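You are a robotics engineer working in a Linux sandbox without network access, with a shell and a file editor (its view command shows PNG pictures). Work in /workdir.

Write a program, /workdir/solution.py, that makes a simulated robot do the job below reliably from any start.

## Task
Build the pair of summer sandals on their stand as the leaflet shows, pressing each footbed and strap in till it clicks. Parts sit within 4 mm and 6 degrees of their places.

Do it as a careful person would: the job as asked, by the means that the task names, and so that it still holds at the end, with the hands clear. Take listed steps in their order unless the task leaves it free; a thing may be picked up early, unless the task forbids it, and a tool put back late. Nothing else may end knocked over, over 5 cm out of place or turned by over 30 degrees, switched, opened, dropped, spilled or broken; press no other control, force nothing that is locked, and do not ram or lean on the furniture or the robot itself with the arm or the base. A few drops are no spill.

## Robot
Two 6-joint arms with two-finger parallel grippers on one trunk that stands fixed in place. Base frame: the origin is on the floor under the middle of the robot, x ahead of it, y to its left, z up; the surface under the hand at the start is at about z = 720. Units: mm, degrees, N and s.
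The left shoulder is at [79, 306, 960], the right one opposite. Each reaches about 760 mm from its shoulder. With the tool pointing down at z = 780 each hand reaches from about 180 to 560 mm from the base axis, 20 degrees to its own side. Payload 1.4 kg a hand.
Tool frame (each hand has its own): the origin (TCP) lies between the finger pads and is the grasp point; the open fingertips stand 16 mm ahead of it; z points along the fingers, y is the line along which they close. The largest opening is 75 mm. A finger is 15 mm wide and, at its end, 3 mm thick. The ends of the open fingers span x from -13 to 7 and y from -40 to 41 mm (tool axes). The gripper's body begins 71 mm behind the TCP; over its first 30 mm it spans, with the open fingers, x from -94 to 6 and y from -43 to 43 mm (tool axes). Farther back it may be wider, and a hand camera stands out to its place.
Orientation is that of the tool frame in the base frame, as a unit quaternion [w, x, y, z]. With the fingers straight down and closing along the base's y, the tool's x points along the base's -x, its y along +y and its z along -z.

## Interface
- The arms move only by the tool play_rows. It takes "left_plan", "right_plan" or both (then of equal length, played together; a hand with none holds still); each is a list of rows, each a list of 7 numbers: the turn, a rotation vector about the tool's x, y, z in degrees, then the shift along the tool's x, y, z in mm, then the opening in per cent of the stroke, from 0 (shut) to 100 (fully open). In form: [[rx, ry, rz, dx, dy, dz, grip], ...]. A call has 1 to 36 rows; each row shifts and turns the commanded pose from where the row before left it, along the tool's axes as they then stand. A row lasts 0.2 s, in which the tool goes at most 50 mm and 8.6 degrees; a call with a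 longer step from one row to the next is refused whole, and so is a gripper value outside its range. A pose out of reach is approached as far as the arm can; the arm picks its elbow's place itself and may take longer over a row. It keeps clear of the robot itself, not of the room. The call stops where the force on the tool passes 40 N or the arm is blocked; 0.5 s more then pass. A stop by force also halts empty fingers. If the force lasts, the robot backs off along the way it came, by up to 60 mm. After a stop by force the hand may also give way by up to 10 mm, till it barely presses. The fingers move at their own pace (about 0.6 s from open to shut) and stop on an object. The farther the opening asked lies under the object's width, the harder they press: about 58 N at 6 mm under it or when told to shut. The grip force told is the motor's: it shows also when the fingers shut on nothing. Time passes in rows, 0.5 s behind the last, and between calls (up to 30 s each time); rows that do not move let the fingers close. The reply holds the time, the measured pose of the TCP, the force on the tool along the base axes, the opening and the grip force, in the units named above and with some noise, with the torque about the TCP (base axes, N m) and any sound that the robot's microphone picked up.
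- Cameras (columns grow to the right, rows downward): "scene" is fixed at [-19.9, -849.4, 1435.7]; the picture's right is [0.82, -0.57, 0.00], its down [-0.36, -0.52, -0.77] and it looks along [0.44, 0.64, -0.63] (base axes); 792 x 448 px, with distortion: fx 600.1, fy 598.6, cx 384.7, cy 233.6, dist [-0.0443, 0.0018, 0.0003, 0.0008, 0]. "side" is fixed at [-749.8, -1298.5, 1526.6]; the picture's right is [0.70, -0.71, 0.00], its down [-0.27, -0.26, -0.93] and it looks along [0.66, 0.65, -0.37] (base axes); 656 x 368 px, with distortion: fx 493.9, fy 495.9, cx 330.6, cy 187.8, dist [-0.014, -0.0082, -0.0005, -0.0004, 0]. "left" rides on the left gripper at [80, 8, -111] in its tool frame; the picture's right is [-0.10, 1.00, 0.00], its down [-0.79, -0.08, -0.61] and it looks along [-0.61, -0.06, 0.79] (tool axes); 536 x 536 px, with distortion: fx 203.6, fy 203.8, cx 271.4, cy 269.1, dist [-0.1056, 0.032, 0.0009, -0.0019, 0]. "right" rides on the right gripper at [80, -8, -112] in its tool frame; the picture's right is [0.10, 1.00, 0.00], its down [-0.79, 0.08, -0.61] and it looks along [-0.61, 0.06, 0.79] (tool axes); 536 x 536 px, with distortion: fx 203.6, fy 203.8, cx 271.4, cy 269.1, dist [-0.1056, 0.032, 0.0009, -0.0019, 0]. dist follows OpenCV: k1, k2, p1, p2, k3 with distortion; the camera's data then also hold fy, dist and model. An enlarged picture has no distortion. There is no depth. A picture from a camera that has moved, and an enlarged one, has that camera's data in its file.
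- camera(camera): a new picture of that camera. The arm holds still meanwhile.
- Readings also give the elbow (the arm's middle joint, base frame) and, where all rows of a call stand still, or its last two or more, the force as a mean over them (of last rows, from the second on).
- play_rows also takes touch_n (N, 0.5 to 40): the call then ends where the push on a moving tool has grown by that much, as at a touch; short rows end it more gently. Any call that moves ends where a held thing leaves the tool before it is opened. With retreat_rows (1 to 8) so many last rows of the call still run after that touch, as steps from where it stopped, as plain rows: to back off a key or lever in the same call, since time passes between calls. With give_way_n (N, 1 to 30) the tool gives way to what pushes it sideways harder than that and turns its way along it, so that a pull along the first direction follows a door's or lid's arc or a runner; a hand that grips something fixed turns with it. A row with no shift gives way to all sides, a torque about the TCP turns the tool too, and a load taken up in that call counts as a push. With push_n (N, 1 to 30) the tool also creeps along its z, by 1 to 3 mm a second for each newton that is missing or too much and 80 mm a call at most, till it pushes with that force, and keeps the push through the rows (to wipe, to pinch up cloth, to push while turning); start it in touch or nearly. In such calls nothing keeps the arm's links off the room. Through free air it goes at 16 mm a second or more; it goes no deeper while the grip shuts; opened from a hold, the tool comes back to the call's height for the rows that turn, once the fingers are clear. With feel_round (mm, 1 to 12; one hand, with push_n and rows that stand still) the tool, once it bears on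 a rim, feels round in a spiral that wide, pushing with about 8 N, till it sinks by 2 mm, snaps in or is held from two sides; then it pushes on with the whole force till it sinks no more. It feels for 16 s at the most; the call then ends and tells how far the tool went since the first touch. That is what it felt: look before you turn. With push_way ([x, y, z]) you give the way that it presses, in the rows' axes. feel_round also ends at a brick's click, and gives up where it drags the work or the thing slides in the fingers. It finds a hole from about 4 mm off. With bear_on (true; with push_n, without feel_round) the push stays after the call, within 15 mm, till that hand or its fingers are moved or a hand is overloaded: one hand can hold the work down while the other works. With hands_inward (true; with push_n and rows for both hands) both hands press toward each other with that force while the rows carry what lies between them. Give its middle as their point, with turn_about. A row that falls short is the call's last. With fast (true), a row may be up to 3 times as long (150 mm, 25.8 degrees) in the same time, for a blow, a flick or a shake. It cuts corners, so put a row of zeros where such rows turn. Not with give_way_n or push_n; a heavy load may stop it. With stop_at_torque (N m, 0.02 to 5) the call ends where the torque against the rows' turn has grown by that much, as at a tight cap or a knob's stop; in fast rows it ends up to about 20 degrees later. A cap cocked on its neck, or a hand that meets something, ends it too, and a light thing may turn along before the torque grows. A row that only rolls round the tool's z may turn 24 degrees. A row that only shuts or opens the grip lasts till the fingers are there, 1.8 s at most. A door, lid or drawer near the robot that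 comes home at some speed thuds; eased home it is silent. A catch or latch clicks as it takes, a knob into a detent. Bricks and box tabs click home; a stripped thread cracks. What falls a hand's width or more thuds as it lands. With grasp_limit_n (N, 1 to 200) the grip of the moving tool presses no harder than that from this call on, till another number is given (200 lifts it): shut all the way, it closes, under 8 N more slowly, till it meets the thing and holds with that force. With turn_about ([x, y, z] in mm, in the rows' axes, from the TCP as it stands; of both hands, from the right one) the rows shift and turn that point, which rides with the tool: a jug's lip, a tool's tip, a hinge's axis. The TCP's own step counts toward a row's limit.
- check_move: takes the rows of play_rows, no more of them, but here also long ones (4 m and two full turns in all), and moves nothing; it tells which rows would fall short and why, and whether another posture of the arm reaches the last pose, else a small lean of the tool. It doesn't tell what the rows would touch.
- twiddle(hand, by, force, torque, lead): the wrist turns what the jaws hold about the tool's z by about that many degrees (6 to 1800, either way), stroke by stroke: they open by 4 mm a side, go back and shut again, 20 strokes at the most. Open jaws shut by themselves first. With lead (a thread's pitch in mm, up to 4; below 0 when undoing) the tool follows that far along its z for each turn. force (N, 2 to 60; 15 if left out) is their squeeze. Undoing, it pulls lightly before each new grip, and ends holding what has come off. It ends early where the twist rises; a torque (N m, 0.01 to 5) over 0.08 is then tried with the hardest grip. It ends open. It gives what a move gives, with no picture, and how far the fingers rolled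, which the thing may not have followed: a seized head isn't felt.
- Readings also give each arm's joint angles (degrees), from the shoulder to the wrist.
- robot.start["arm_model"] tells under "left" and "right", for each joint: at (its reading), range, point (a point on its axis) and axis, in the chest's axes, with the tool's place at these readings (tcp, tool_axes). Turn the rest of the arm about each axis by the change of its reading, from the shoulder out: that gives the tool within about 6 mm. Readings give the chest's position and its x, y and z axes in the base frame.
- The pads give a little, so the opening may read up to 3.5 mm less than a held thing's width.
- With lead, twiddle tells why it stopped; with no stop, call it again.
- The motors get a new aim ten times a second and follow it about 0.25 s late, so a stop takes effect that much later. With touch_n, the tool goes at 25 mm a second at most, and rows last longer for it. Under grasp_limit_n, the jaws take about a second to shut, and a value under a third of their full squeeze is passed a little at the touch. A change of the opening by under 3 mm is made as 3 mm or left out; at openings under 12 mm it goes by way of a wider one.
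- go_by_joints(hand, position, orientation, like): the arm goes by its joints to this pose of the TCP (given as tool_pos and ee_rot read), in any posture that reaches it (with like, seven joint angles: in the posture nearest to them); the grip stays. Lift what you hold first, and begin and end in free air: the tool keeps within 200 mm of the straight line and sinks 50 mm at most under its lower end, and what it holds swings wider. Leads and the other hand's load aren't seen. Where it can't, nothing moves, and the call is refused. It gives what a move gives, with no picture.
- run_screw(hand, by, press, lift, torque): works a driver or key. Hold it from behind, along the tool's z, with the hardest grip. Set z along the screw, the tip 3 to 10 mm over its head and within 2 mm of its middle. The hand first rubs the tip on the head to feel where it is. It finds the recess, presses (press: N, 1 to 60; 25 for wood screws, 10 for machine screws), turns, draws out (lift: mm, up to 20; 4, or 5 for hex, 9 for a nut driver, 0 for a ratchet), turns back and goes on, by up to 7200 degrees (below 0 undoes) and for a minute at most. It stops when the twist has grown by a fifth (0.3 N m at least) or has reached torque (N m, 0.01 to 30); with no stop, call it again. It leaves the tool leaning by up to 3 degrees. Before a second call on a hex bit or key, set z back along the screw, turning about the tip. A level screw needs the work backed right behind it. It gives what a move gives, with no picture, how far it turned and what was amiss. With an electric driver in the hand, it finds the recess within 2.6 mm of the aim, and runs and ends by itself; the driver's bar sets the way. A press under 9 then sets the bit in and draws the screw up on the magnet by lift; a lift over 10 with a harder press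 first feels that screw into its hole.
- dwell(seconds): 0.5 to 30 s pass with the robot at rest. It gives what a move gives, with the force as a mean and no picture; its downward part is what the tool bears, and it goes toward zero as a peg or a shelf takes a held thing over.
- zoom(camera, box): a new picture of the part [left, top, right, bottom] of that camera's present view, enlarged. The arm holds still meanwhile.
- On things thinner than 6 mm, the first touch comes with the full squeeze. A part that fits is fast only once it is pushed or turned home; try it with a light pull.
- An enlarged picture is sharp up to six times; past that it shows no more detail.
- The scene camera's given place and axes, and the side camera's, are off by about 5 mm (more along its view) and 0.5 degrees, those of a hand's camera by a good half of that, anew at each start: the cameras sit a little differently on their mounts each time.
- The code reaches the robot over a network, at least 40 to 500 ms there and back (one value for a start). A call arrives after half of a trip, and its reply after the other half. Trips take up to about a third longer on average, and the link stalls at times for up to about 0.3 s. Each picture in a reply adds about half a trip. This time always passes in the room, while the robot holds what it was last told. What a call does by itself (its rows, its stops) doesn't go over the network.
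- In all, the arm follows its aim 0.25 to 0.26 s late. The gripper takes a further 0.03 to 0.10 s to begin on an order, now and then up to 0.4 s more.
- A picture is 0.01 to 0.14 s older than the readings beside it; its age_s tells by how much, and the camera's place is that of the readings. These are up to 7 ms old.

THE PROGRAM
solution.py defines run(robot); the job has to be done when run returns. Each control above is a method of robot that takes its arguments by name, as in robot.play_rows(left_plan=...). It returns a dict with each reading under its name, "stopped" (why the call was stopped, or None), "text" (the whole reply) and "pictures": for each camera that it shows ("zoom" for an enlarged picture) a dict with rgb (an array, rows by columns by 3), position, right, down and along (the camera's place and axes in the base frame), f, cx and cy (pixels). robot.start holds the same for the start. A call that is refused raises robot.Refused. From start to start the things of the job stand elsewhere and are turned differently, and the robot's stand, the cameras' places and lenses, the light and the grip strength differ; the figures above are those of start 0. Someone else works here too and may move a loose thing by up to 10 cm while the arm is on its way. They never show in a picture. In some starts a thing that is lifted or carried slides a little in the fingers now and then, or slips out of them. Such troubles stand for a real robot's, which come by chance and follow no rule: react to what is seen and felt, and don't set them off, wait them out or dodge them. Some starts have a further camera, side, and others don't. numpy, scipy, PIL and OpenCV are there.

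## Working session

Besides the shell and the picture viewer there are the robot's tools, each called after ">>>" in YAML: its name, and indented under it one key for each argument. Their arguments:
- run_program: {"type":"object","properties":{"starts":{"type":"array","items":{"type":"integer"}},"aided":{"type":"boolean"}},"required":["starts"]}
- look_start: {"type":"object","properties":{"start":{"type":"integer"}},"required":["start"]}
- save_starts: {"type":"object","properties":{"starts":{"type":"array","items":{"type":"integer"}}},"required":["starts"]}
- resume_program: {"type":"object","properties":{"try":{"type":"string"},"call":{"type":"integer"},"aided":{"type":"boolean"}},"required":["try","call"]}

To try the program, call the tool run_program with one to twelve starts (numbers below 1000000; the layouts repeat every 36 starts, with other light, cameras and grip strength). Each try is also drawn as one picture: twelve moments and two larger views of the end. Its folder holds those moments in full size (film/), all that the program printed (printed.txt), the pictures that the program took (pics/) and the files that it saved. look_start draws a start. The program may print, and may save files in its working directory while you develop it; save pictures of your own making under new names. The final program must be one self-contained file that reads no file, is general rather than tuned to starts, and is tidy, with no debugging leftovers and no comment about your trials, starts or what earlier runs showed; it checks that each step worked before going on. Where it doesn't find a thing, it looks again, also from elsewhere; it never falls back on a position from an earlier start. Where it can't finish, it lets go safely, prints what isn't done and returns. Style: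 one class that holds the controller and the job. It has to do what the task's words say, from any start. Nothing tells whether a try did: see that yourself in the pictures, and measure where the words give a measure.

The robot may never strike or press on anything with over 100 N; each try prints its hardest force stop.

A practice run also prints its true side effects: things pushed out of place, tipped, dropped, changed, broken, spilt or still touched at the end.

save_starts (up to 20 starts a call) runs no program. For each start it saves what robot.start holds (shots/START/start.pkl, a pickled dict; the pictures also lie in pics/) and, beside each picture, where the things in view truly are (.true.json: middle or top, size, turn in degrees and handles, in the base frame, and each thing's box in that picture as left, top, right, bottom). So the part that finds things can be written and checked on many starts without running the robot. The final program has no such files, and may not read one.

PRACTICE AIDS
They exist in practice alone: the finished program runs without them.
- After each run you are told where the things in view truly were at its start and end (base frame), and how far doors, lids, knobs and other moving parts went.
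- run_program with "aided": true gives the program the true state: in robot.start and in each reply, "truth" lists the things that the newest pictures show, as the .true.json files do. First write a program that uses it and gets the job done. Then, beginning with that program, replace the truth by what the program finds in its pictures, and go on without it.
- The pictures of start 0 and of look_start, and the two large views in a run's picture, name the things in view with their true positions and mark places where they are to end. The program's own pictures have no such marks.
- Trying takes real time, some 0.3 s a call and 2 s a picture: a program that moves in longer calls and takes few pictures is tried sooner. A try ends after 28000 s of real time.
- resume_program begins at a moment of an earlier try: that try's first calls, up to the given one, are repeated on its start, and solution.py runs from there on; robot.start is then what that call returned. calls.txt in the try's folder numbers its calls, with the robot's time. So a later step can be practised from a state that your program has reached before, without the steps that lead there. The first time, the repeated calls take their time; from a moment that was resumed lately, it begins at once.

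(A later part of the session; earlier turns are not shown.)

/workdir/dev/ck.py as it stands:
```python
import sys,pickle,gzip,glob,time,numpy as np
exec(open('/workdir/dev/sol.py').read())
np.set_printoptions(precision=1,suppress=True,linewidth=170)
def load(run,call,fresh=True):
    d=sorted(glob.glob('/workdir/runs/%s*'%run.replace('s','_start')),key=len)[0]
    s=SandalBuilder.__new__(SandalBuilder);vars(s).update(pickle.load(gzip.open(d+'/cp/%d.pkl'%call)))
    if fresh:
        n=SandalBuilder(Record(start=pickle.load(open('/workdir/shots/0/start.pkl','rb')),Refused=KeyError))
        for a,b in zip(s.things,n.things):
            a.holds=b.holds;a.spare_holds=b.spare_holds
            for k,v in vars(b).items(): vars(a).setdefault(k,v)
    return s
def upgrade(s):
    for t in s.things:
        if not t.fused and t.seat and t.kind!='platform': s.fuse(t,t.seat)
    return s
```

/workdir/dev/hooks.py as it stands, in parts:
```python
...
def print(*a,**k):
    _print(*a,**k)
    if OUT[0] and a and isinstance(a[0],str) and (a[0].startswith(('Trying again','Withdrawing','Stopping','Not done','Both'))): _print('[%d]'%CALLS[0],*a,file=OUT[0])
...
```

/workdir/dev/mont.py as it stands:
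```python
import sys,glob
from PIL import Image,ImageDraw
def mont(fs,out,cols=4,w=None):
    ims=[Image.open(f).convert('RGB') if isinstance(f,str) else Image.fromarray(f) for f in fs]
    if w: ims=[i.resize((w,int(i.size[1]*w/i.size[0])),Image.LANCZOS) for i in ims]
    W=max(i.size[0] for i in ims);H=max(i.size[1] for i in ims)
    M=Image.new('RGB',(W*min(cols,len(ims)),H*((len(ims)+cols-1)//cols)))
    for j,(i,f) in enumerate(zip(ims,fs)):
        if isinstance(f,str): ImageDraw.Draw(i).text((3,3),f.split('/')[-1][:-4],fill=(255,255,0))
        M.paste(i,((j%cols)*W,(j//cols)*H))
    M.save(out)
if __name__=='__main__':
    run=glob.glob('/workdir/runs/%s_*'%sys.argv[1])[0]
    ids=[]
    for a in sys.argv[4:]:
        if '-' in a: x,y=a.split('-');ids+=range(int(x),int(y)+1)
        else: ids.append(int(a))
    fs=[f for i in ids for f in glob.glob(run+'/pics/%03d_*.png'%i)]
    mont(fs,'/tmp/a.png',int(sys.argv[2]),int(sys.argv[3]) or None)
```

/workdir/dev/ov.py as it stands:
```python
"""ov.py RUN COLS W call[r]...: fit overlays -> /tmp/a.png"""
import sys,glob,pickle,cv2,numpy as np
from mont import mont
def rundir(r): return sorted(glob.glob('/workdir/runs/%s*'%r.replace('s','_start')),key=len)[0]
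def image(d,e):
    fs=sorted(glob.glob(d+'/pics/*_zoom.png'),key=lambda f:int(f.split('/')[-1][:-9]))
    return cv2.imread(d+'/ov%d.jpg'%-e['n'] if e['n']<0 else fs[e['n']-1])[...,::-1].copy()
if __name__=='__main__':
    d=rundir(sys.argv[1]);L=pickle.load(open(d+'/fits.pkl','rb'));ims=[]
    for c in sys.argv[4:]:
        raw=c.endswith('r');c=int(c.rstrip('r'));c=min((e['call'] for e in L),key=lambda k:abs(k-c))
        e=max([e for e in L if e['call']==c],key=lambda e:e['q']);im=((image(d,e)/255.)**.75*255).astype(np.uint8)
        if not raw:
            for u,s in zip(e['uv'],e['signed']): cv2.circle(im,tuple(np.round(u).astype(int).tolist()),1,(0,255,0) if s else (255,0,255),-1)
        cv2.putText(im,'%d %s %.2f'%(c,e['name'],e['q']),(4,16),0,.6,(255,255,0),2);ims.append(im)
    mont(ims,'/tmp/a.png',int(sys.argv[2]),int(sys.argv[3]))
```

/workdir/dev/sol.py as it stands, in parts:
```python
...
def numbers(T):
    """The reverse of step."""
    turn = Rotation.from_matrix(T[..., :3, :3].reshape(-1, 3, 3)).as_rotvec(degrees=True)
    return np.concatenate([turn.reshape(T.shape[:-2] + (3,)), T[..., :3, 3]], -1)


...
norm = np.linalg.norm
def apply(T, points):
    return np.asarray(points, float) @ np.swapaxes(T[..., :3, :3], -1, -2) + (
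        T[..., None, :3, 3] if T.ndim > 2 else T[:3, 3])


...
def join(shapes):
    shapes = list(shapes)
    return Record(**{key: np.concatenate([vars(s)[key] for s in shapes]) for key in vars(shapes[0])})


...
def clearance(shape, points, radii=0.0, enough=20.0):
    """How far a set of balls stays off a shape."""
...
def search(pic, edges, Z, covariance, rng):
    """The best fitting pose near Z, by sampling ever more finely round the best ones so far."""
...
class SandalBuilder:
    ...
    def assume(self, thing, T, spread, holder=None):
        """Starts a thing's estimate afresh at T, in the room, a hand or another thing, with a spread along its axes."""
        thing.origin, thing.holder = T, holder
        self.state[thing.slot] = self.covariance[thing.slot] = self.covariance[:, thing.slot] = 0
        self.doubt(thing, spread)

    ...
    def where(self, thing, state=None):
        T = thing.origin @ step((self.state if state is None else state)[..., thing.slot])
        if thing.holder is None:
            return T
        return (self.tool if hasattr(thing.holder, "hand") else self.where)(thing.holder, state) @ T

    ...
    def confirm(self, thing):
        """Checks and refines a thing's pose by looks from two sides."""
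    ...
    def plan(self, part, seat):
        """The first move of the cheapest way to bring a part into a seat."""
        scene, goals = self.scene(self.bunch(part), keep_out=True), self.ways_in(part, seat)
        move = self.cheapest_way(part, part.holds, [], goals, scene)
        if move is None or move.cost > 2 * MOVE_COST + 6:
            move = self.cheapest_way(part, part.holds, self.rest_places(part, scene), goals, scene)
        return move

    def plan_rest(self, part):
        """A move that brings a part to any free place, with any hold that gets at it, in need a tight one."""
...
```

```bash
cd /workdir; ls -d runs/025*; for n in 3 25 13 18 24; do ls runs/025_start$n 2>/dev/null | head -3; tail -2 runs/025_start$n/log.txt 2>/dev/null | cut -c1-150; done; python3 dev/lg.py 025s31 960 1200 | cut -c1-330
```

```text
runs/025_start13
runs/025_start15
runs/025_start18
runs/025_start22
runs/025_start23
runs/025_start24
runs/025_start25
runs/025_start27
runs/025_start28
runs/025_start3
runs/025_start31
runs/025_start34
log.txt
ov10.jpg
ov45.jpg
   [85] fit r:board q=0.73 n=62 d= [-0.2 -0.2 -0.1 -7.  -0.2 -2.3]
   sure True
log.txt
ov10.jpg
ov45.jpg
   [45] fit ov:red strap q=0.80 n=74 d= [-1.9  1.4  0.  -0.5 -0.2  1.6]
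  FOUND red strap [401.8 455.7 730.7] off truth [ 1.8  9.  -8.2]
log.txt
ov10.jpg
ov45.jpg
   [45] fit ov:red strap q=0.25 n=54 d= [-2.8 11.   1.3  0.1  0.6  3.3]
   [45] fit ov:red strap q=0.21 n=61 d= [-1.7  0.2 -1.9 -0.1  1.   0.1]
log.txt
ov10.jpg
ov47.jpg
[62 t=129] OVERVIEW right [ 316 -484]
[70 t=140] OVERVIEW left [530 520]
log.txt
ov10.jpg
ov43.jpg
[61 t=139] OVERVIEW left [300 255]
[69 t=152] OVERVIEW right [ 316 -520]
 l:ST.79/31 r:lp.61/161 r:lp.65/161 l:lp.68/158 l:lp.77/158!3 plat [1.1 1. ] r:ws.79/91 l:ws.87/53 in:True [0.2 0. 0.2 0.2 -0.3 1.3]
[964 t=1884] PRESS white strap [0. 0. 51.6] l:ST.81/24 l:ws.82/122 s2.2(3) [976] HEARD snap [[-0.8, -0.5, 12.3]] l:ST.71/40 l:lp.69/217 l:lp.70/207 plat [0.8 1. ] clicked True
[981 t=1923] TAKE left blue strap at [391.3 251.7 744.4] w 19.9 toolz [-0. -5. -9.] cost 3.0 q [-1. 26. 113. 45. 58. -92.] l:bs.90/76 s1.0(1) s1.1(1) s2.0(1) l:bs.93/80!3
[991 t=1945] PUT left blue strap left opening 19.2 toolz [-0. -5. -8.] cost 0.5 q [21. 56. 55. 60. 58. -65.]
[992] TEST DROP at row 24 of 32
Trying again: the blue strap slipped out of the fingers
[993 t=1954] BACK OFF
[994 t=1955] LOCATE left platform
[994 t=1955] CONFIRM left platform l:ST.75/85 l:lp.64/311 l:lp.65/313 l:ST.90/61 l:lp.63/302 l:lp.64/303 l:BO.87/65 sure True
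[1002 t=1966] LOCATE right platform
[1002 t=1966] CONFIRM right platform r:ST.91/100 r:rp.67/335 r:rp.67/334 r:ST.97/60 r:rp.68/450 r:rp.69/449 r:BO.89/45 sure True
[1012 t=1996] LOCATE blue strap
[1014 t=2008] OVERVIEW left [517 61]
FOUND blue strap [579.7 336.8 732.7] off truth [27.1 9.1 -39.9]
[1021 t=2016] CONFIRM blue strap l:bs.63/76!8 l:bs.66/69!13 l:bs.44/83!6 l:bs.54/96!16 l:bs.39/84 l:bs.47/77!7 l:bs.20/97!4 l:bs.43/95!12 sure False
[1029 t=2036] OVERVIEW left [517 61]
FOUND blue strap [558.9 308. 739. ] off truth [7.4 -1.6 -3.1]
[1036 t=2045] CONFIRM blue strap l:bs.55/55!20 l:bs.56/52!24 l:bs.47/89!7 l:bs.59/88!17 l:bs.22/117!7 l:bs.36/87!12 l:bs.16/141 l:bs.27/119!18 sure False
[1044 t=2069] OVERVIEW left [362 19]
[1051 t=2076] OVERVIEW left [530 69]
FOUND blue strap [555.5 329.5 769.7] off truth [8.2 4.3 -11.6]
[1058 t=2086] CONFIRM blue strap l:bs.87/181!11 l:bs.82/101!3 l:BO.94/37!3 sure True
Trying again: no way to bring the blue strap to its place
[1063 t=2100] BACK OFF
[1064 t=2116] LOCATE blue strap
[1064 t=2116] CONFIRM blue strap l:bs.81/172!3 l:bs.85/173 l:BO.97/30 sure True
[1069 t=2125] TAKE left blue strap at [550.7 326.8 778.9] w 2.6 toolz [9. -3. -3.] cost 6.6 q [-8. 48. 130. -66. 65. 39.] l:bs.85/102!3 s1.3(1) s0.9(3) l:bs.87/76!8
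[1081 t=2153] PUT left blue strap REST [514. 229.1 738. ] opening 4.5 toolz [0. -4. -9.] cost 0.1 q [-1. 69. 58. 54. 65. 93.]
[1082] TEST DROP at row 21 of 36
Trying again: the left arm was held up on its way
[1083 t=2162] BACK OFF
[1084 t=2163] PUT left blue strap REST [480. 364.4 738. ] opening 2.1 toolz [-1. 4. -9.] cost 0.1 q [2. 52. 94. 43. 112. -68.] l:bs.06/103 l:bs.40/97!29 l:bs.09/86!5 l:bs.09/79!5
[1095 t=2187] LOCATE left platform
[1095 t=2187] CONFIRM left platform l:ST.83/25 l:lp.63/383 l:lp.63/386 l:ST.98/46 l:lp.63/419 l:lp.62/422 l:BO.93/62 sure True
[1102 t=2199] LOCATE blue strap
[1102 t=2199] CONFIRM blue strap l:bs.30/172!30 l:bs.49/164!39 l:bs.30/165!29 l:bs.45/155!39 sure False
[1106 t=2212] OVERVIEW left [480 364]
FOUND blue strap [470.4 409.1 740.2] off truth [6.7 3.4 -6.2]
[1113 t=2217] CONFIRM blue strap l:bs.86/175!6 l:bs.82/157 l:BO.97/26 sure True
[1118 t=2229] TAKE left blue strap at [467.3 408.5 744.7] w 2.6 toolz [1. -6. -8.] cost 6.6 q [-37. 65. 76. 63. 57. 60.] l:bs.91/124 s1.4(2) s4.6(1)
Trying again: the fingers missed the blue strap
[1128 t=2247] BACK OFF
[1128 t=2247] LOCATE blue strap
[1128 t=2247] OVERVIEW left [466 408]
FOUND blue strap [470. 402.3 733.2] off truth [5.8 3.3 -5. ]
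[1136 t=2257] CONFIRM blue strap l:bs.89/181!4 l:bs.88/178 l:BO.92/38 sure True
[1141 t=2269] TAKE left blue strap at [468.9 399.9 737. ] w 2.6 toolz [1. -4. -9.] cost 6.6 q [-30. 64. 68. 54. 65. 78.] l:bs.91/126!3 s1.2(2) s1.5(1) l:bs.84/121!15
[1151 t=2286] PUT left blue strap REST [486.8 317.8 738. ] opening 3.1 toolz [-1. 2. -10.] cost 0.1 q [10. 50. 93. 44. 100. -74.]
[1152] TEST DROP at row 16 of 36
Trying again: the blue strap slipped out of the fingers
[1153 t=2294] BACK OFF
[1153 t=2294] LOCATE blue strap
[1153 t=2294] OVERVIEW left [421 382]
FOUND blue strap [415.2 373.9 750.9] off truth [-2.2 2.8 10.8]
[1161 t=2302] CONFIRM blue strap l:bs.84/159!15 l:bs.83/144 l:BO.91/96 sure True
[1166 t=2312] TAKE left blue strap at [420.8 373.1 737.5] w 2.6 toolz [-0. 0. -10.] cost 3.6 q [-9. 57. 75. 51. 92. -61.] l:bs.71/142 s0.9(1) s0.9(2) s2.2(1) l:bs.67/140!17 l:bs.79/139!17
[1177 t=2328] PUT left blue strap left opening 5.6 toolz [10. 1. -0.] cost 3.6 q [44. 62. 112. -79. 137. -93.] l:bs.81/113!3 l:ST.69/17 l:ST.42/15!5 r:ST.00/0 r:bs.80/117!4 l:lp.65/352 l:lp.65/352 r:lp.68/302 r:lp.71/302 l:bs.74/113 r:bs.79/123 s1.1(2) l:lp.63/315 l:lp.62/319 r:lp.72/286 l:bs.77/120 r:bs.73/107 s0.9(3) s0.7(2)
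```

View /workdir/runs/025_start31/film.png

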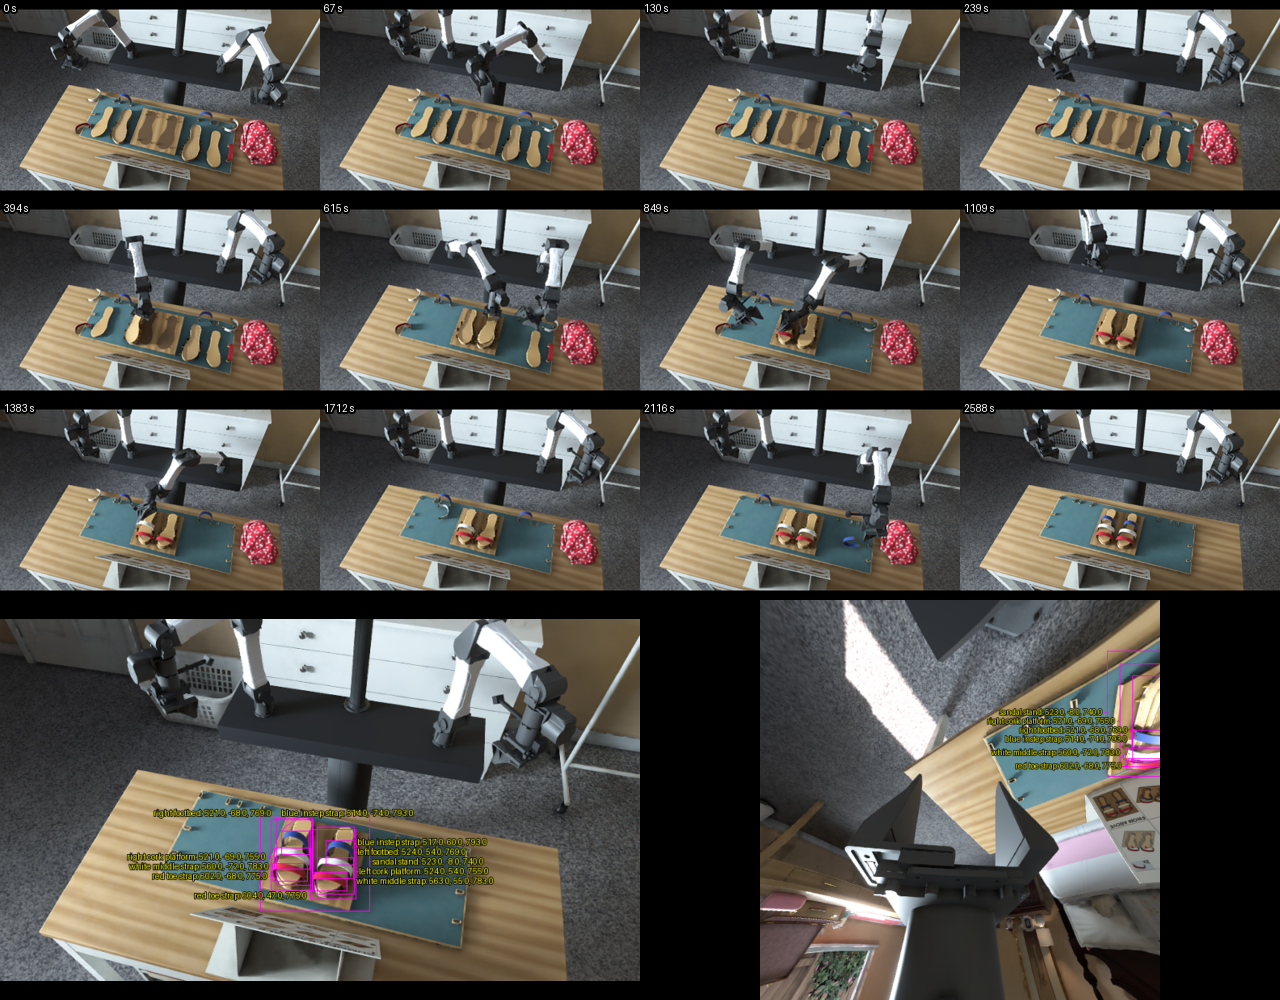

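```bash
cd /workdir; python3 - <<'EOF'
import pickle
L=pickle.load(open('runs/025_start31/fits.pkl','rb'));last=None
for e in L:
    for t in e['truth']:
        if 'shorts' in t['name'] and t['centre']!=last: last=t['centre'];print(e['call'],last)
EOF
python3 dev/lg.py 025s34 735 1060 | cut -c1-300
```

```text
1 [459.0, 569.0, 754.0]
1087 [459.0, 569.0, 753.0]
1120 [456.0, 570.0, 752.0]
 l:rs.92/91!3 s1.2(1) s0.6(1) s1.4(1) l:rs.93/73
[744 t=1721] PUT left red strap left opening 19.3 toolz [-0. -2. -10.] cost 0.5 q [42. 59. 55. 55. 77. -46.]
[745] TEST DROP at row 2 of 36
Trying again: the red strap slipped out of the fingers
[746 t=1726] BACK OFF
[746 t=1726] LOCATE red strap
[746 t=1726] OVERVIEW left [397 321]
FOUND red strap [396.8 321.7 739.7] off truth [-2.1 3.5 -6.4]
[754 t=1732] CONFIRM red strap l:rs.83/130!8 l:rs.91/133 l:BO.90/27 sure True
[759 t=1746] TAKE left red strap at [397.1 320.4 745.1] w 19.9 toolz [3. -0. -10.] cost 2.2 q [-3. 24. 124. 15. 88. -3.] l:rs.94/91 s0.8(1) l:rs.93/85
[767 t=1763] PUT left red strap left opening 19.3 toolz [0. -3. -10.] cost 0.5 q [42. 56. 61. 50. 78. -46.] l:rs.94/82!3 l:ST.88/62 r:ST.93/31 r:rs.77/106 l:lp.78/215 r:lp.67/189 r:lp.75/177 l:rs.95/81 r:rs.79/105 s0.9(4) l:lp.75/198 r:lp.68/174 r:lp.75/160 l:rs.96/76 r:rs.85/91 l:lp.73/177 r:lp.73/
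[803 t=1813] PRESS red strap [0. 0. 34.8] r:ST.91/48 r:rs.81/124 s1.3(2) [815] HEARD snap [[-0.9, 0.7, 15.6]] r:ST.91/46 r:lp.75/216 plat [1. 0.4] clicked True
[820 t=1855] TAKE right white strap at [204.3 -340.1 739.2] w 2.6 toolz [-6. -2. -7.] cost 5.4 q [-10. 49. 114. 54. 111. -1.] r:ws.05/94!12 r:ws.75/16!14
Trying again: the white strap isn't where it was
[823 t=1895] BACK OFF
[825 t=1900] LOCATE white strap
[825 t=1900] CONFIRM white strap r:ws.49/76!18 r:ws.40/68!20 r:ws.11/82 r:ws.08/106!18 r:ws.30/65!10 r:ws.56/64!12 r:BO.95/70 sure True
[832 t=1916] TAKE right white strap at [207. -357. 755.8] w 19.9 toolz [0. -0. -10.] cost 2.0 q [-7. -14. 159. 32. 91. -99.] r:ws.52/43!9 r:ws.45/57!14 s0.7(2) r:ws.51/61!6 r:ws.42/60!9
[843 t=1939] PUT right white strap right opening 19.3 toolz [0. 0. -10.] cost 0.5 q [26. 28. 106. 42. 87. -66.]
[844] TEST DROP at row 17 of 36
Trying again: the white strap slipped out of the fingers
[845 t=1948] BACK OFF
[846 t=1949] LOCATE blue strap
[846 t=1949] CONFIRM blue strap r:bs.49/61!21 r:bs.54/49!21 r:bs.14/157!7 r:bs.20/129!12 r:bs.11/144!6 r:bs.16/144!10 sure False
[853 t=1966] OVERVIEW right [300 -345]
FOUND blue strap [330.1 -307. 738.4] off truth [-11.5 3. -1.9]
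[860 t=1970] CONFIRM blue strap r:bs.85/135 r:bs.90/157 r:BO.84/60 sure True
[865 t=1988] LOCATE right platform
[865 t=1988] CONFIRM right platform r:ST.98/47 r:rp.72/223 r:ST.99/43 r:rp.70/263 r:BO.84/45 sure True
[872 t=1999] LOCATE white strap
[872 t=1999] OVERVIEW right [322 -272]
FOUND white strap [250.3 294.7 752.3] off truth [-5.8 -38. 14.6]
[879 t=2006] CONFIRM white strap l:ws.13/175!6 l:ws.15/170!8 l:ws.10/151!21 l:ws.10/154!23 sure False
[885 t=2034] OVERVIEW right [316 -291]
FOUND white strap [532.9 190.3 756.6] off truth [283.9 -162.4 34.6]
[892 t=2038] CONFIRM white strap l:ws.18/180!29 l:ws.17/176!33 l:ws.40/93!36 l:ws.42/94!39 sure False
[898 t=2071] OVERVIEW right [338 -285]
FOUND white strap [491.1 126.6 795. ] off truth [243.1 -224.9 72.8]
[905 t=2075] CONFIRM white strap l:ws.09/166!23 l:ws.11/166!35 l:ws.13/155!31 l:ws.19/159!35 sure False
[911 t=2107] OVERVIEW right [396 -292]
[918 t=2111] OVERVIEW right [300 -520]
FOUND white strap [318.6 -202.9 769. ] off truth [-169.1 378.2 49.6]
[925 t=2123] CONFIRM white strap r:ST.95/62 r:ws.50/94!29 r:ws.34/101!21 r:ST.97/58 r:ws.26/99!17 r:ws.40/68!9 r:ST.96/79 r:ws.11/115!4 r:ws.45/77!26 sure False
[934 t=2151] OVERVIEW right [300 -465]
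FOUND white strap [321.7 -213.8 790.7] off truth [-168.8 375.6 53.8]
[941 t=2157] CONFIRM white strap r:ST.95/58 r:ws.40/74!34 r:ws.43/78!35 r:ST.79/79 r:ws.13/112 r:ws.47/69!23 r:ST.89/83 r:ws.12/108!4 r:ws.28/108!8 sure False
[950 t=2181] OVERVIEW right [500 -317]
[957 t=2191] OVERVIEW right [300 -520]
FOUND white strap [317.8 -206.4 775.8] off truth [-173.8 383. 42. ]
[964 t=2204] CONFIRM white strap r:ST.94/56 r:ws.48/66!23 r:ws.58/63!30 r:ST.95/73 r:ws.13/80!14 r:ws.39/74!22 r:ST.76/71 r:ws.20/94!6 r:ws.59/62!18 sure False
[973 t=2226] OVERVIEW right [530 -124]
[981 t=2240] OVERVIEW right [300 -462]
FOUND white strap [318.6 -197.1 737.3] off truth [-157.6 383.3 23.6]
[988 t=2253] CONFIRM white strap r:ST.90/56 r:ws.42/82!48 r:ws.43/65!45 r:ST.87/38 r:ws.22/41!29 r:ws.57/72!20 r:ST.76/50 r:ws.09/102!22 r:ws.61/97!32 r:BO.94/27 sure True
[998 t=2277] TAKE right white strap at [306.1 -214.7 745.2] w 2.6 toolz [1. 9. -5.] cost 3.2 q [-12. 42. 125. 24. 28. 1.] r:ws.17/131!5 r:ws.19/108!10
Trying again: the white strap isn't where it was
[1001 t=2300] BACK OFF
[1004 t=2306] LOCATE white strap
[1004 t=2306] CONFIRM white strap r:ST.97/62 r:ws.18/113!7 r:ws.23/122!12 r:ST.96/49 r:ws.13/107!8 r:ws.21/109!13 sure False
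[1010 t=2316] OVERVIEW right [316 -215]
[1017 t=2325] OVERVIEW right [341 -246]
[1024 t=2333] OVERVIEW right [395 -254]
FOUND white strap [560. 223. 748.8] off truth [308.1 -131.8 27.1]
[1031 t=2343] CONFIRM white strap l:ws.06/171!27 l:ws.46/104!39 l:ws.47/94!35 l:ws.35/100!35 l:ws.22/103!27 l:ws.35/101!12 sure False
[1039 t=2379] OVERVIEW right [300 -202]
FOUND white strap [479.2 139.1 784. ] off truth [234.2 -208.5 59.9]
[1046 t=2384] CONFIRM white strap l:ws.14/157!24 l:ws.18/147!28 l:ws.16/174!18 l:ws.16/175!18 sure False
[1052 t=2417] OVERVIEW right [316 -237]
FOUND white strap [556.3 224.4 745.8] off truth [305.2 -129.6 24.2]
[1059 t=2423] CONFIRM white strap
```

View /workdir/runs/025_start34/film.png

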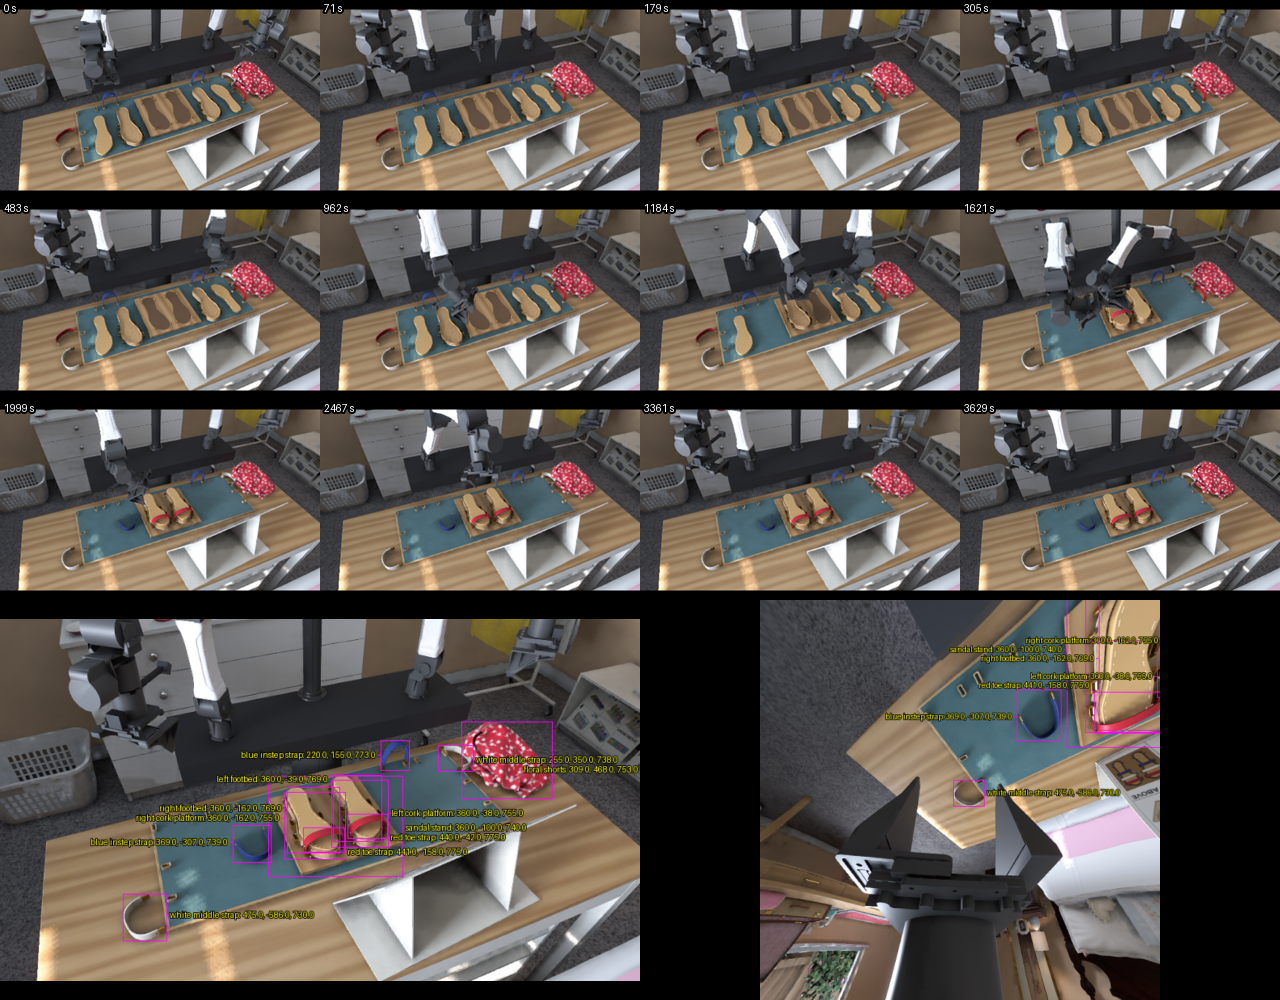

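```bash
cd /workdir; python3 dev/lg.py 025s34 60 405 | grep -v "^\[.*OVERVIEW" | cut -c1-210 | grep -i "white\|ws\." | head -70; ls runs/025_start34/ov*.jpg | sed 's/.*ov//;s/.jpg//' | sort -n | head -30 | tr '\n' ' '
```

```text
[95 t=227] CONFIRM white strap l:ws.11/135!15 l:ws.47/87!42 l:ws.56/90!34 l:ws.48/72!33 l:ws.13/97!11 l:ws.26/107!8 sure False
[113 t=281] CONFIRM white strap l:ws.85/140!10 l:ws.82/136 l:ws.82/135!3 l:ws.79/109 sure False
[134 t=355] CONFIRM white strap r:ws.93/194!7 r:ws.92/171 r:BO.94/16 sure True
FOUND white strap [250.3 333.7 750.8] off truth [-4.3 0.9 13.5]
[144 t=374] CONFIRM white strap l:ws.87/147!12 l:ws.77/141 l:ws.46/152 l:ws.46/152 l:ws.34/146 l:ws.35/144 sure False
FOUND white strap [247.8 335.7 755. ] off truth [-6.8 3. 17.6]
[158 t=414] CONFIRM white strap l:ws.68/117!16 l:ws.70/117!17 l:ws.75/128!5 l:ws.83/148 l:ws.81/115 sure False
FOUND white strap [248.7 344. 740. ] off truth [-4.5 11. -0.6]
[175 t=454] CONFIRM white strap l:ws.80/107!10 l:ws.84/118 l:ws.86/137 l:ws.80/108 sure False
FOUND white strap [361. -359.9 747. ] off truth [-119.4 224. 33.3]
[193 t=496] CONFIRM white strap r:ws.18/108!32 r:ws.32/81!50 r:ws.19/65!31 r:ws.24/97!21 sure False
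FOUND white strap [250.3 339. 736.7] off truth [-4.6 6.3 -2.3]
[205 t=521] CONFIRM white strap l:ws.40/146!4 l:ws.38/154!5 l:ws.48/125!5 l:ws.48/123!5 l:ws.69/108!3 l:ws.69/108!3 l:ws.75/121 sure False
FOUND white strap [544.9 170. 818.9] off truth [278.1 -192.6 80.4]
[221 t=561] CONFIRM white strap l:ws.19/175!23 l:ws.18/175!23 l:ws.20/173!25 l:ws.20/171!37 sure False
FOUND white strap [563.5 230.9 738.3] off truth [312.6 -122.8 16.6]
[234 t=600] CONFIRM white strap l:ws.13/152!37 l:ws.10/144!41 l:ws.10/111!33 l:ws.15/128!34 sure False
FOUND white strap [334.9 -361.1 780.9] off truth [-156. 227.1 44.3]
[247 t=636] CONFIRM white strap r:ws.24/121!35 r:ws.23/118!34 r:ws.25/101!38 r:ws.26/105!38 sure False
FOUND white strap [440.4 -419.6 751.5] off truth [-36.6 150.4 27.6]
[258 t=664] CONFIRM white strap r:ws.25/114!15 r:ws.19/95!14 r:ws.24/128!18 r:ws.21/113!19 sure False
FOUND white strap [248.7 340.9 751.2] off truth [-6.3 8.1 11.9]
[270 t=691] CONFIRM white strap l:ws.77/131!12 l:ws.81/134 l:ws.79/119 l:ws.43/143 l:ws.44/143 sure False
FOUND white strap [499.7 173.8 771.8] off truth [252.6 -176.3 49.2]
[286 t=730] CONFIRM white strap l:ws.20/181!31 l:ws.21/181!31 l:ws.21/184!29 l:ws.22/172!27 sure False
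FOUND white strap [335.1 -375.8 791.7] off truth [-154.9 214.4 54.3]
[299 t=772] CONFIRM white strap r:ws.20/143!16 r:ws.21/145!16 r:ws.29/120!17 r:ws.23/93!16 sure False
FOUND white strap [250.5 339.3 741.4] off truth [-4.5 6.6 2.4]
[318 t=815] CONFIRM white strap l:ws.70/88 l:ws.85/128 l:ws.80/146 l:ws.83/147 sure False
FOUND white strap [477. 142.9 810.1] off truth [230.3 -207. 87.4]
[349 t=893] CONFIRM white strap l:ws.14/160!45 l:ws.17/140!53 l:ws.22/179!43 l:ws.21/184!39 sure False
FOUND white strap [448.9 -138.6 765.3] off truth [-16.8 455.6 23.2]
[362 t=938] CONFIRM white strap r:ST.86/122 r:ws.45/52!21 r:ws.20/37!25 r:ST.90/127 r:ws.16/69!3 r:ws.24/77!17 r:ST.83/103 r:ws.15/64!3 r:ws.20/50!20 sure False
FOUND white strap [247.5 339.2 750.7] off truth [-7.4 6.4 11.5]
[386 t=986] CONFIRM white strap l:ws.75/143!11 l:ws.84/109 l:ws.86/106 l:ws.83/112 sure False
10 45 53 61 68 76 175 193 205 221 234 247 258 270 286 299 310 318 335 342 349 362 378 386 403 411 431 754 860 879 
```

```bash
cd /workdir/dev; ls ../runs/025_start31/cp | sort -n | tr '\n' ' '; echo; ls ../runs/025_start34/cp | sort -n | tr '\n' ' '; echo; cat > /tmp/t.py <<'EOF'
import sys; sys.path.insert(0,'/workdir/dev')
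from ck import *
def show(s,m,p):
    if not m: print('  none');return
    print('  ',m.arm.hand,'cost %.1f'%m.cost,'w',m.held.width,'toolz',(s.where(p)@m.held.T)[:3,2].round(1),'tcp',(s.where(p)@m.held.T)[:3,3],'seat' if m.goal.seat else m.goal.T[:3,3])
s=load('025s31',1064);c=load('025s31',981).clutter;p,seat=s.task
print(p.name,numbers(s.where(p)),[ (h.corners.min((0,1)),h.corners.max((0,1))) for h in c])
for cl in (c,[]):
    s.clutter=cl;show(s,s.plan(p,seat),p);show(s,s.plan_rest(p),p)
s=load('025s34',820);L=pickle.load(open('/workdir/runs/025_start34/fits.pkl','rb'))
print([ (h.corners.min((0,1)),h.corners.max((0,1))) for h in s.clutter])
p,seat=s.task
for e in [e for e in L if 'l:white' in e['name'] and e['q']>0.8 and e['call'] in range(386,400)][:3]:
    T=e['C']@e['Z'];s.assume(p,T,np.ones(6));print(e['call'],numbers(T),'gap',clearance(join(s.clutter),apply(T,p.shape.points)))
    for st in s.steps[3]: show(s,s.plan(p,st),p)
EOF
python3 /tmp/t.py; python3 ov.py 025s34 3 520 389 392 395 822 828 831
```

```text
151.pkl 162.pkl 166.pkl 200.pkl 231.pkl 245.pkl 278.pkl 289.pkl 329.pkl 344.pkl 356.pkl 383.pkl 400.pkl 416.pkl 453.pkl 469.pkl 479.pkl 517.pkl 531.pkl 537.pkl 704.pkl 742.pkl 758.pkl 771.pkl 774.pkl 796.pkl 800.pkl 846.pkl 865.pkl 889.pkl 893.pkl 921.pkl 964.pkl 981.pkl 991.pkl 994.pkl 1064.pkl 1081.pkl 1095.pkl 1128.pkl 1151.pkl 1153.pkl 1177.pkl 1216.pkl 1234.pkl 1244.pkl 1277.pkl 1291.pkl 
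417.pkl 420.pkl 445.pkl 477.pkl 488.pkl 516.pkl 529.pkl 562.pkl 579.pkl 588.pkl 623.pkl 639.pkl 652.pkl 671.pkl 681.pkl 718.pkl 733.pkl 744.pkl 746.pkl 767.pkl 803.pkl 820.pkl 825.pkl 843.pkl 846.pkl 1004.pkl 
blue strap [ 90.4  89.4 -53.  549.7 324.7 780.9] [(array([548.9, 528.8, 720. ]), array([612. , 655.2, 845. ])), (array([352.6, 476.3, 720. ]), array([527.1, 715.8, 845. ]))]
  none
  none
  none
  none
[(array([202.6, 369.4, 720. ]), array([448.5, 582.1, 845. ]))]
390 [  -1.8 -131.9 -122.3  248.8  337.8  739.8] gap -9.156071398647612
   left cost 36.8 w 2.6 toolz [-0.1  0.3 -0.9] tcp [297.8 346.3 749. ] [446.8 238.5 738.6]
   left cost 36.3 w 2.6 toolz [-0.1  0.3 -0.9] tcp [297.8 346.3 749. ] [425.8 222.  738.6]
392 [  0.5 130.9 122.8 249.7 338.6 738.4] gap -10.31426353189974
   left cost 36.8 w 2.6 toolz [-0.1  0.4 -0.9] tcp [298.5 347.1 748.5] [446.8 238.5 738.6]
   left cost 36.3 w 2.6 toolz [-0.1  0.4 -0.9] tcp [298.5 347.1 748.5] [425.8 222.  738.6]
394 [  1.1 131.2 122.6 250.  337.5 738.8] gap -9.394597259473414
   left cost 36.8 w 2.6 toolz [-0.1  0.4 -0.9] tcp [298.9 346.  748.6] [446.8 238.5 738.6]
   left cost 36.3 w 2.6 toolz [-0.1  0.4 -0.9] tcp [298.9 346.  748.6] [425.8 222.  738.6]
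```

View /tmp/a.png

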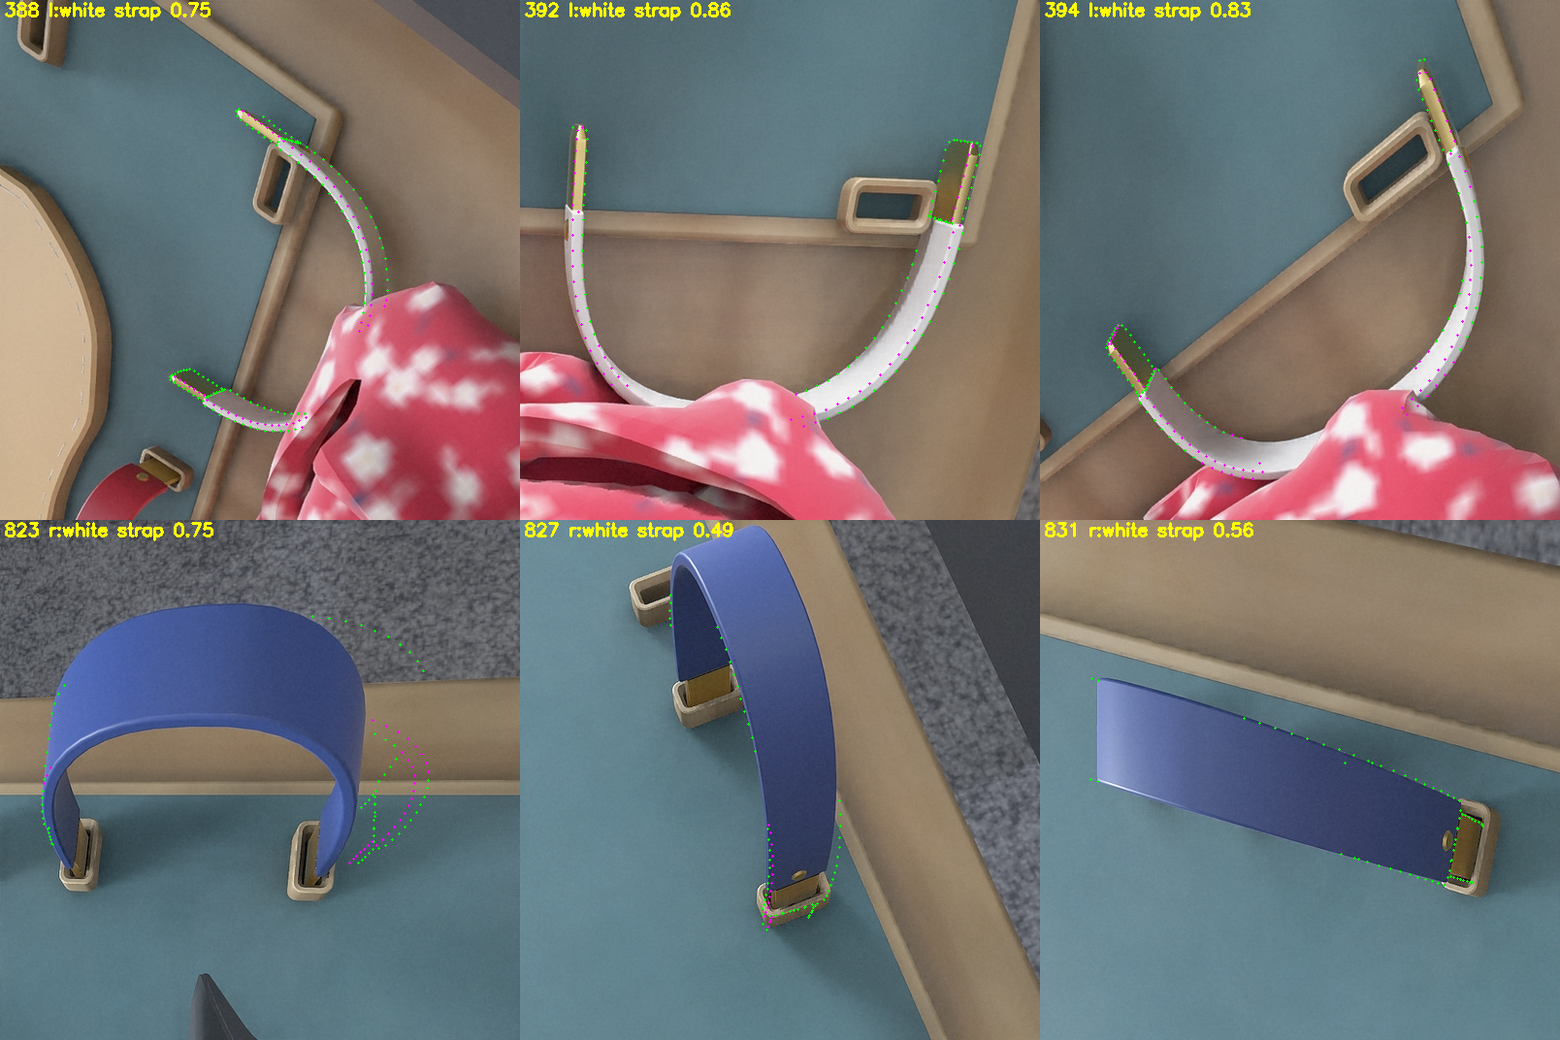

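```bash
cd /workdir; cat > dev/conf.py <<'EOF'
"""conf.py GLOB: qualities of confirm() for true and false things"""
import glob,re,sys,numpy as np,collections
S=collections.defaultdict(list)
for f in glob.glob('/workdir/runs/%s_*/log.txt'%sys.argv[1]):
    name=None
    for l in open(f):
        m=re.match(r'\[(\d+) t=\d+\] CONFIRM (.*)',l)
        if m: name,call,looks,off=m[2],m[1],{},None;continue
        if not name: continue
        m=re.search(r'\[(\d+)\] fit \w:(.*) q=(\S+) n=(\d+)',l)
        if m:
            cur=m[2]==name
            if cur:
                q,n=float(m[3]),int(m[4]);o=looks.get(m[1])
                if o is None or q>max(o[0]+.15,.52) and n>max(.8*o[1],25): looks[m[1]]=(q,n)
        m=re.search(r'off truth \[(.*)\]',l)
        if m and cur: off=np.linalg.norm([float(x) for x in m[1].split()])
        if l.startswith('   sure'):
            v=sorted([0,0]+[q*min(1,n/40)**.3 for q,n in looks.values()])[-2:]
            if off is not None: S[name.split()[-1],off<14,'True' in l].append((round(np.mean(v),2),f.split('/')[-2][1:].replace('_start','s'),call))
            name=None
for k,v in sorted(S.items()):
    v.sort();print(k,len(v),'median',v[len(v)//2][0],'low',[(float(a),b,c) for a,b,c in v[:4]] if k[1] else '','high',[(float(a),b,c) for a,b,c in v[-5:]] if not k[1] or not k[2] else '')
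EOF
python3 dev/conf.py '02[2-5]'
```

```text
('footbed', np.False_, True) 31 median 0.71 low  high [(0.94, '23s10', '104'), (0.94, '23s20', '130'), (0.94, '23s4', '125'), (0.94, '25s22', '128'), (0.94, '25s22', '519')]
('footbed', np.True_, True) 78 median 0.93 low [(0.75, '24s27', '102'), (0.79, '24s19', '293'), (0.79, '25s27', '102'), (0.81, '24s27', '394')] high 
('platform', np.False_, False) 5 median 0.42 low  high [(0.38, '24s26', '1073'), (0.4, '23s4', '80'), (0.42, '24s16', '975'), (0.43, '24s29', '1592'), (0.44, '25s22', '288')]
('platform', np.False_, True) 40 median 0.68 low  high [(0.78, '22s22', '331'), (0.8, '25s22', '314'), (0.8, '25s22', '357'), (0.8, '25s22', '80'), (0.8, '25s23', '644')]
('platform', np.True_, False) 3 median 0.41 low [(0.39, '24s16', '956'), (0.41, '24s27', '941'), (0.43, '24s29', '1573')] high [(0.39, '24s16', '956'), (0.41, '24s27', '941'), (0.43, '24s29', '1573')]
('platform', np.True_, True) 160 median 0.73 low [(0.5, '24s19', '1003'), (0.5, '24s29', '1611'), (0.52, '24s14', '838'), (0.52, '24s19', '986')] high 
('stand', np.True_, True) 42 median 0.96 low [(0.92, '22s12', '11'), (0.92, '23s8', '11'), (0.93, '22s30', '11'), (0.93, '25s31', '11')] high 
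('strap', np.False_, False) 114 median 0.36 low  high [(0.52, '22s25', '1421'), (0.54, '25s31', '1021'), (0.6, '22s25', '2584'), (0.62, '22s25', '2034'), (0.62, '25s34', '1171')]
('strap', np.False_, True) 48 median 0.84 low  high [(0.88, '25s22', '524'), (0.9, '23s10', '88'), (0.9, '23s10', '98'), (0.9, '25s22', '534'), (0.92, '25s34', '134')]
('strap', np.True_, False) 20 median 0.83 low [(0.46, '25s23', '122'), (0.51, '25s31', '1036'), (0.72, '25s34', '205'), (0.78, '25s34', '1386')] high [(0.85, '25s34', '175'), (0.85, '25s34', '386'), (0.86, '25s34', '1191'), (0.87, '25s34', '1504'), (0.88, '25s34', '1447')]
('strap', np.True_, True) 287 median 0.83 low [(0.65, '23s3', '669'), (0.66, '23s3', '694'), (0.66, '23s3', '700'), (0.66, '23s3', '711')] high 
```

```bash
cd /workdir; sed -i 's/off<14/bool(off<28)/' dev/conf.py; python3 dev/conf.py '02[2-5]' | grep -v stand; python3 dev/lg.py 025s23 118 135 | cut -c1-250; python3 dev/lg.py 025s34 400 417 | cut -c1-250
```

```text
('footbed', False, True) 19 median 0.65 low  high [(0.7, '24s21', '656'), (0.71, '24s21', '596'), (0.74, '24s21', '722'), (0.78, '24s21', '532'), (0.87, '24s21', '364')]
('footbed', True, True) 90 median 0.93 low [(0.75, '24s27', '102'), (0.79, '24s19', '293'), (0.79, '25s27', '102'), (0.81, '24s27', '394')] high 
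('platform', False, False) 4 median 0.43 low  high [(0.4, '23s4', '80'), (0.42, '24s16', '975'), (0.43, '24s29', '1592'), (0.44, '25s22', '288')]
('platform', False, True) 14 median 0.7 low  high [(0.71, '25s15', '756'), (0.72, '25s23', '937'), (0.76, '25s22', '1205'), (0.76, '25s22', '1212'), (0.77, '25s22', '991')]
('platform', True, False) 4 median 0.41 low [(0.38, '24s26', '1073'), (0.39, '24s16', '956'), (0.41, '24s27', '941'), (0.43, '24s29', '1573')] high [(0.38, '24s26', '1073'), (0.39, '24s16', '956'), (0.41, '24s27', '941'), (0.43, '24s29', '1573')]
('platform', True, True) 186 median 0.72 low [(0.5, '24s19', '1003'), (0.5, '24s29', '1611'), (0.52, '24s14', '838'), (0.52, '24s19', '986')] high 
('strap', False, False) 113 median 0.36 low  high [(0.52, '22s25', '1421'), (0.54, '25s31', '1021'), (0.6, '22s25', '2584'), (0.62, '22s25', '2034'), (0.62, '25s34', '1171')]
('strap', False, True) 6 median 0.52 low  high [(0.5, '22s25', '1759'), (0.52, '25s31', '136'), (0.52, '25s34', '825'), (0.57, '25s34', '411'), (0.59, '25s34', '988')]
('strap', True, False) 21 median 0.82 low [(0.39, '24s29', '702'), (0.46, '25s23', '122'), (0.51, '25s31', '1036'), (0.72, '25s34', '205')] high [(0.85, '25s34', '175'), (0.85, '25s34', '386'), (0.86, '25s34', '1191'), (0.87, '25s34', '1504'), (0.88, '25s34', '1447')]
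('strap', True, True) 329 median 0.83 low [(0.5, '22s0', '127'), (0.59, '23s10', '577'), (0.65, '23s3', '669'), (0.66, '23s3', '694')] high 
 r:bs.83/134 r:bs.86/121 r:BO.74/57 sure True
[122 t=301] CONFIRM red strap l:rs.62/105!31 l:rs.66/97!31 l:rs.30/128!6 l:rs.43/149!16 l:rs.26/131!9 l:rs.38/165!22 sure False
[129 t=325] CONFIRM red strap l:rs.72/124!16 l:rs.76/137!6 l:BO.75/58 sure True
[134 t=337] TAKE left left platform at [482.3 129.1 729.4] w 53.4 toolz [2. 0. -10.] cost 2.3 q [23. 43. 99. 26. 97. 26.]
[404 t=1046] OVERVIEW left [316 154]
FOUND white strap [185.9 -329.1 745. ] off truth [-288.6 258. 32.2]
[411 t=1052] CONFIRM white strap r:ws.49/83!19 r:ws.54/67!25 r:ws.13/53!9 r:ws.66/54!21 r:BO.91/39 sure True
[417 t=1077] TAKE right right platform at [377.5 -311.1 728.8] w 53.4 toolz [0. -0. -10.] cost 2.0 q [-3. 32. 122. 24. 90. -1.]
```

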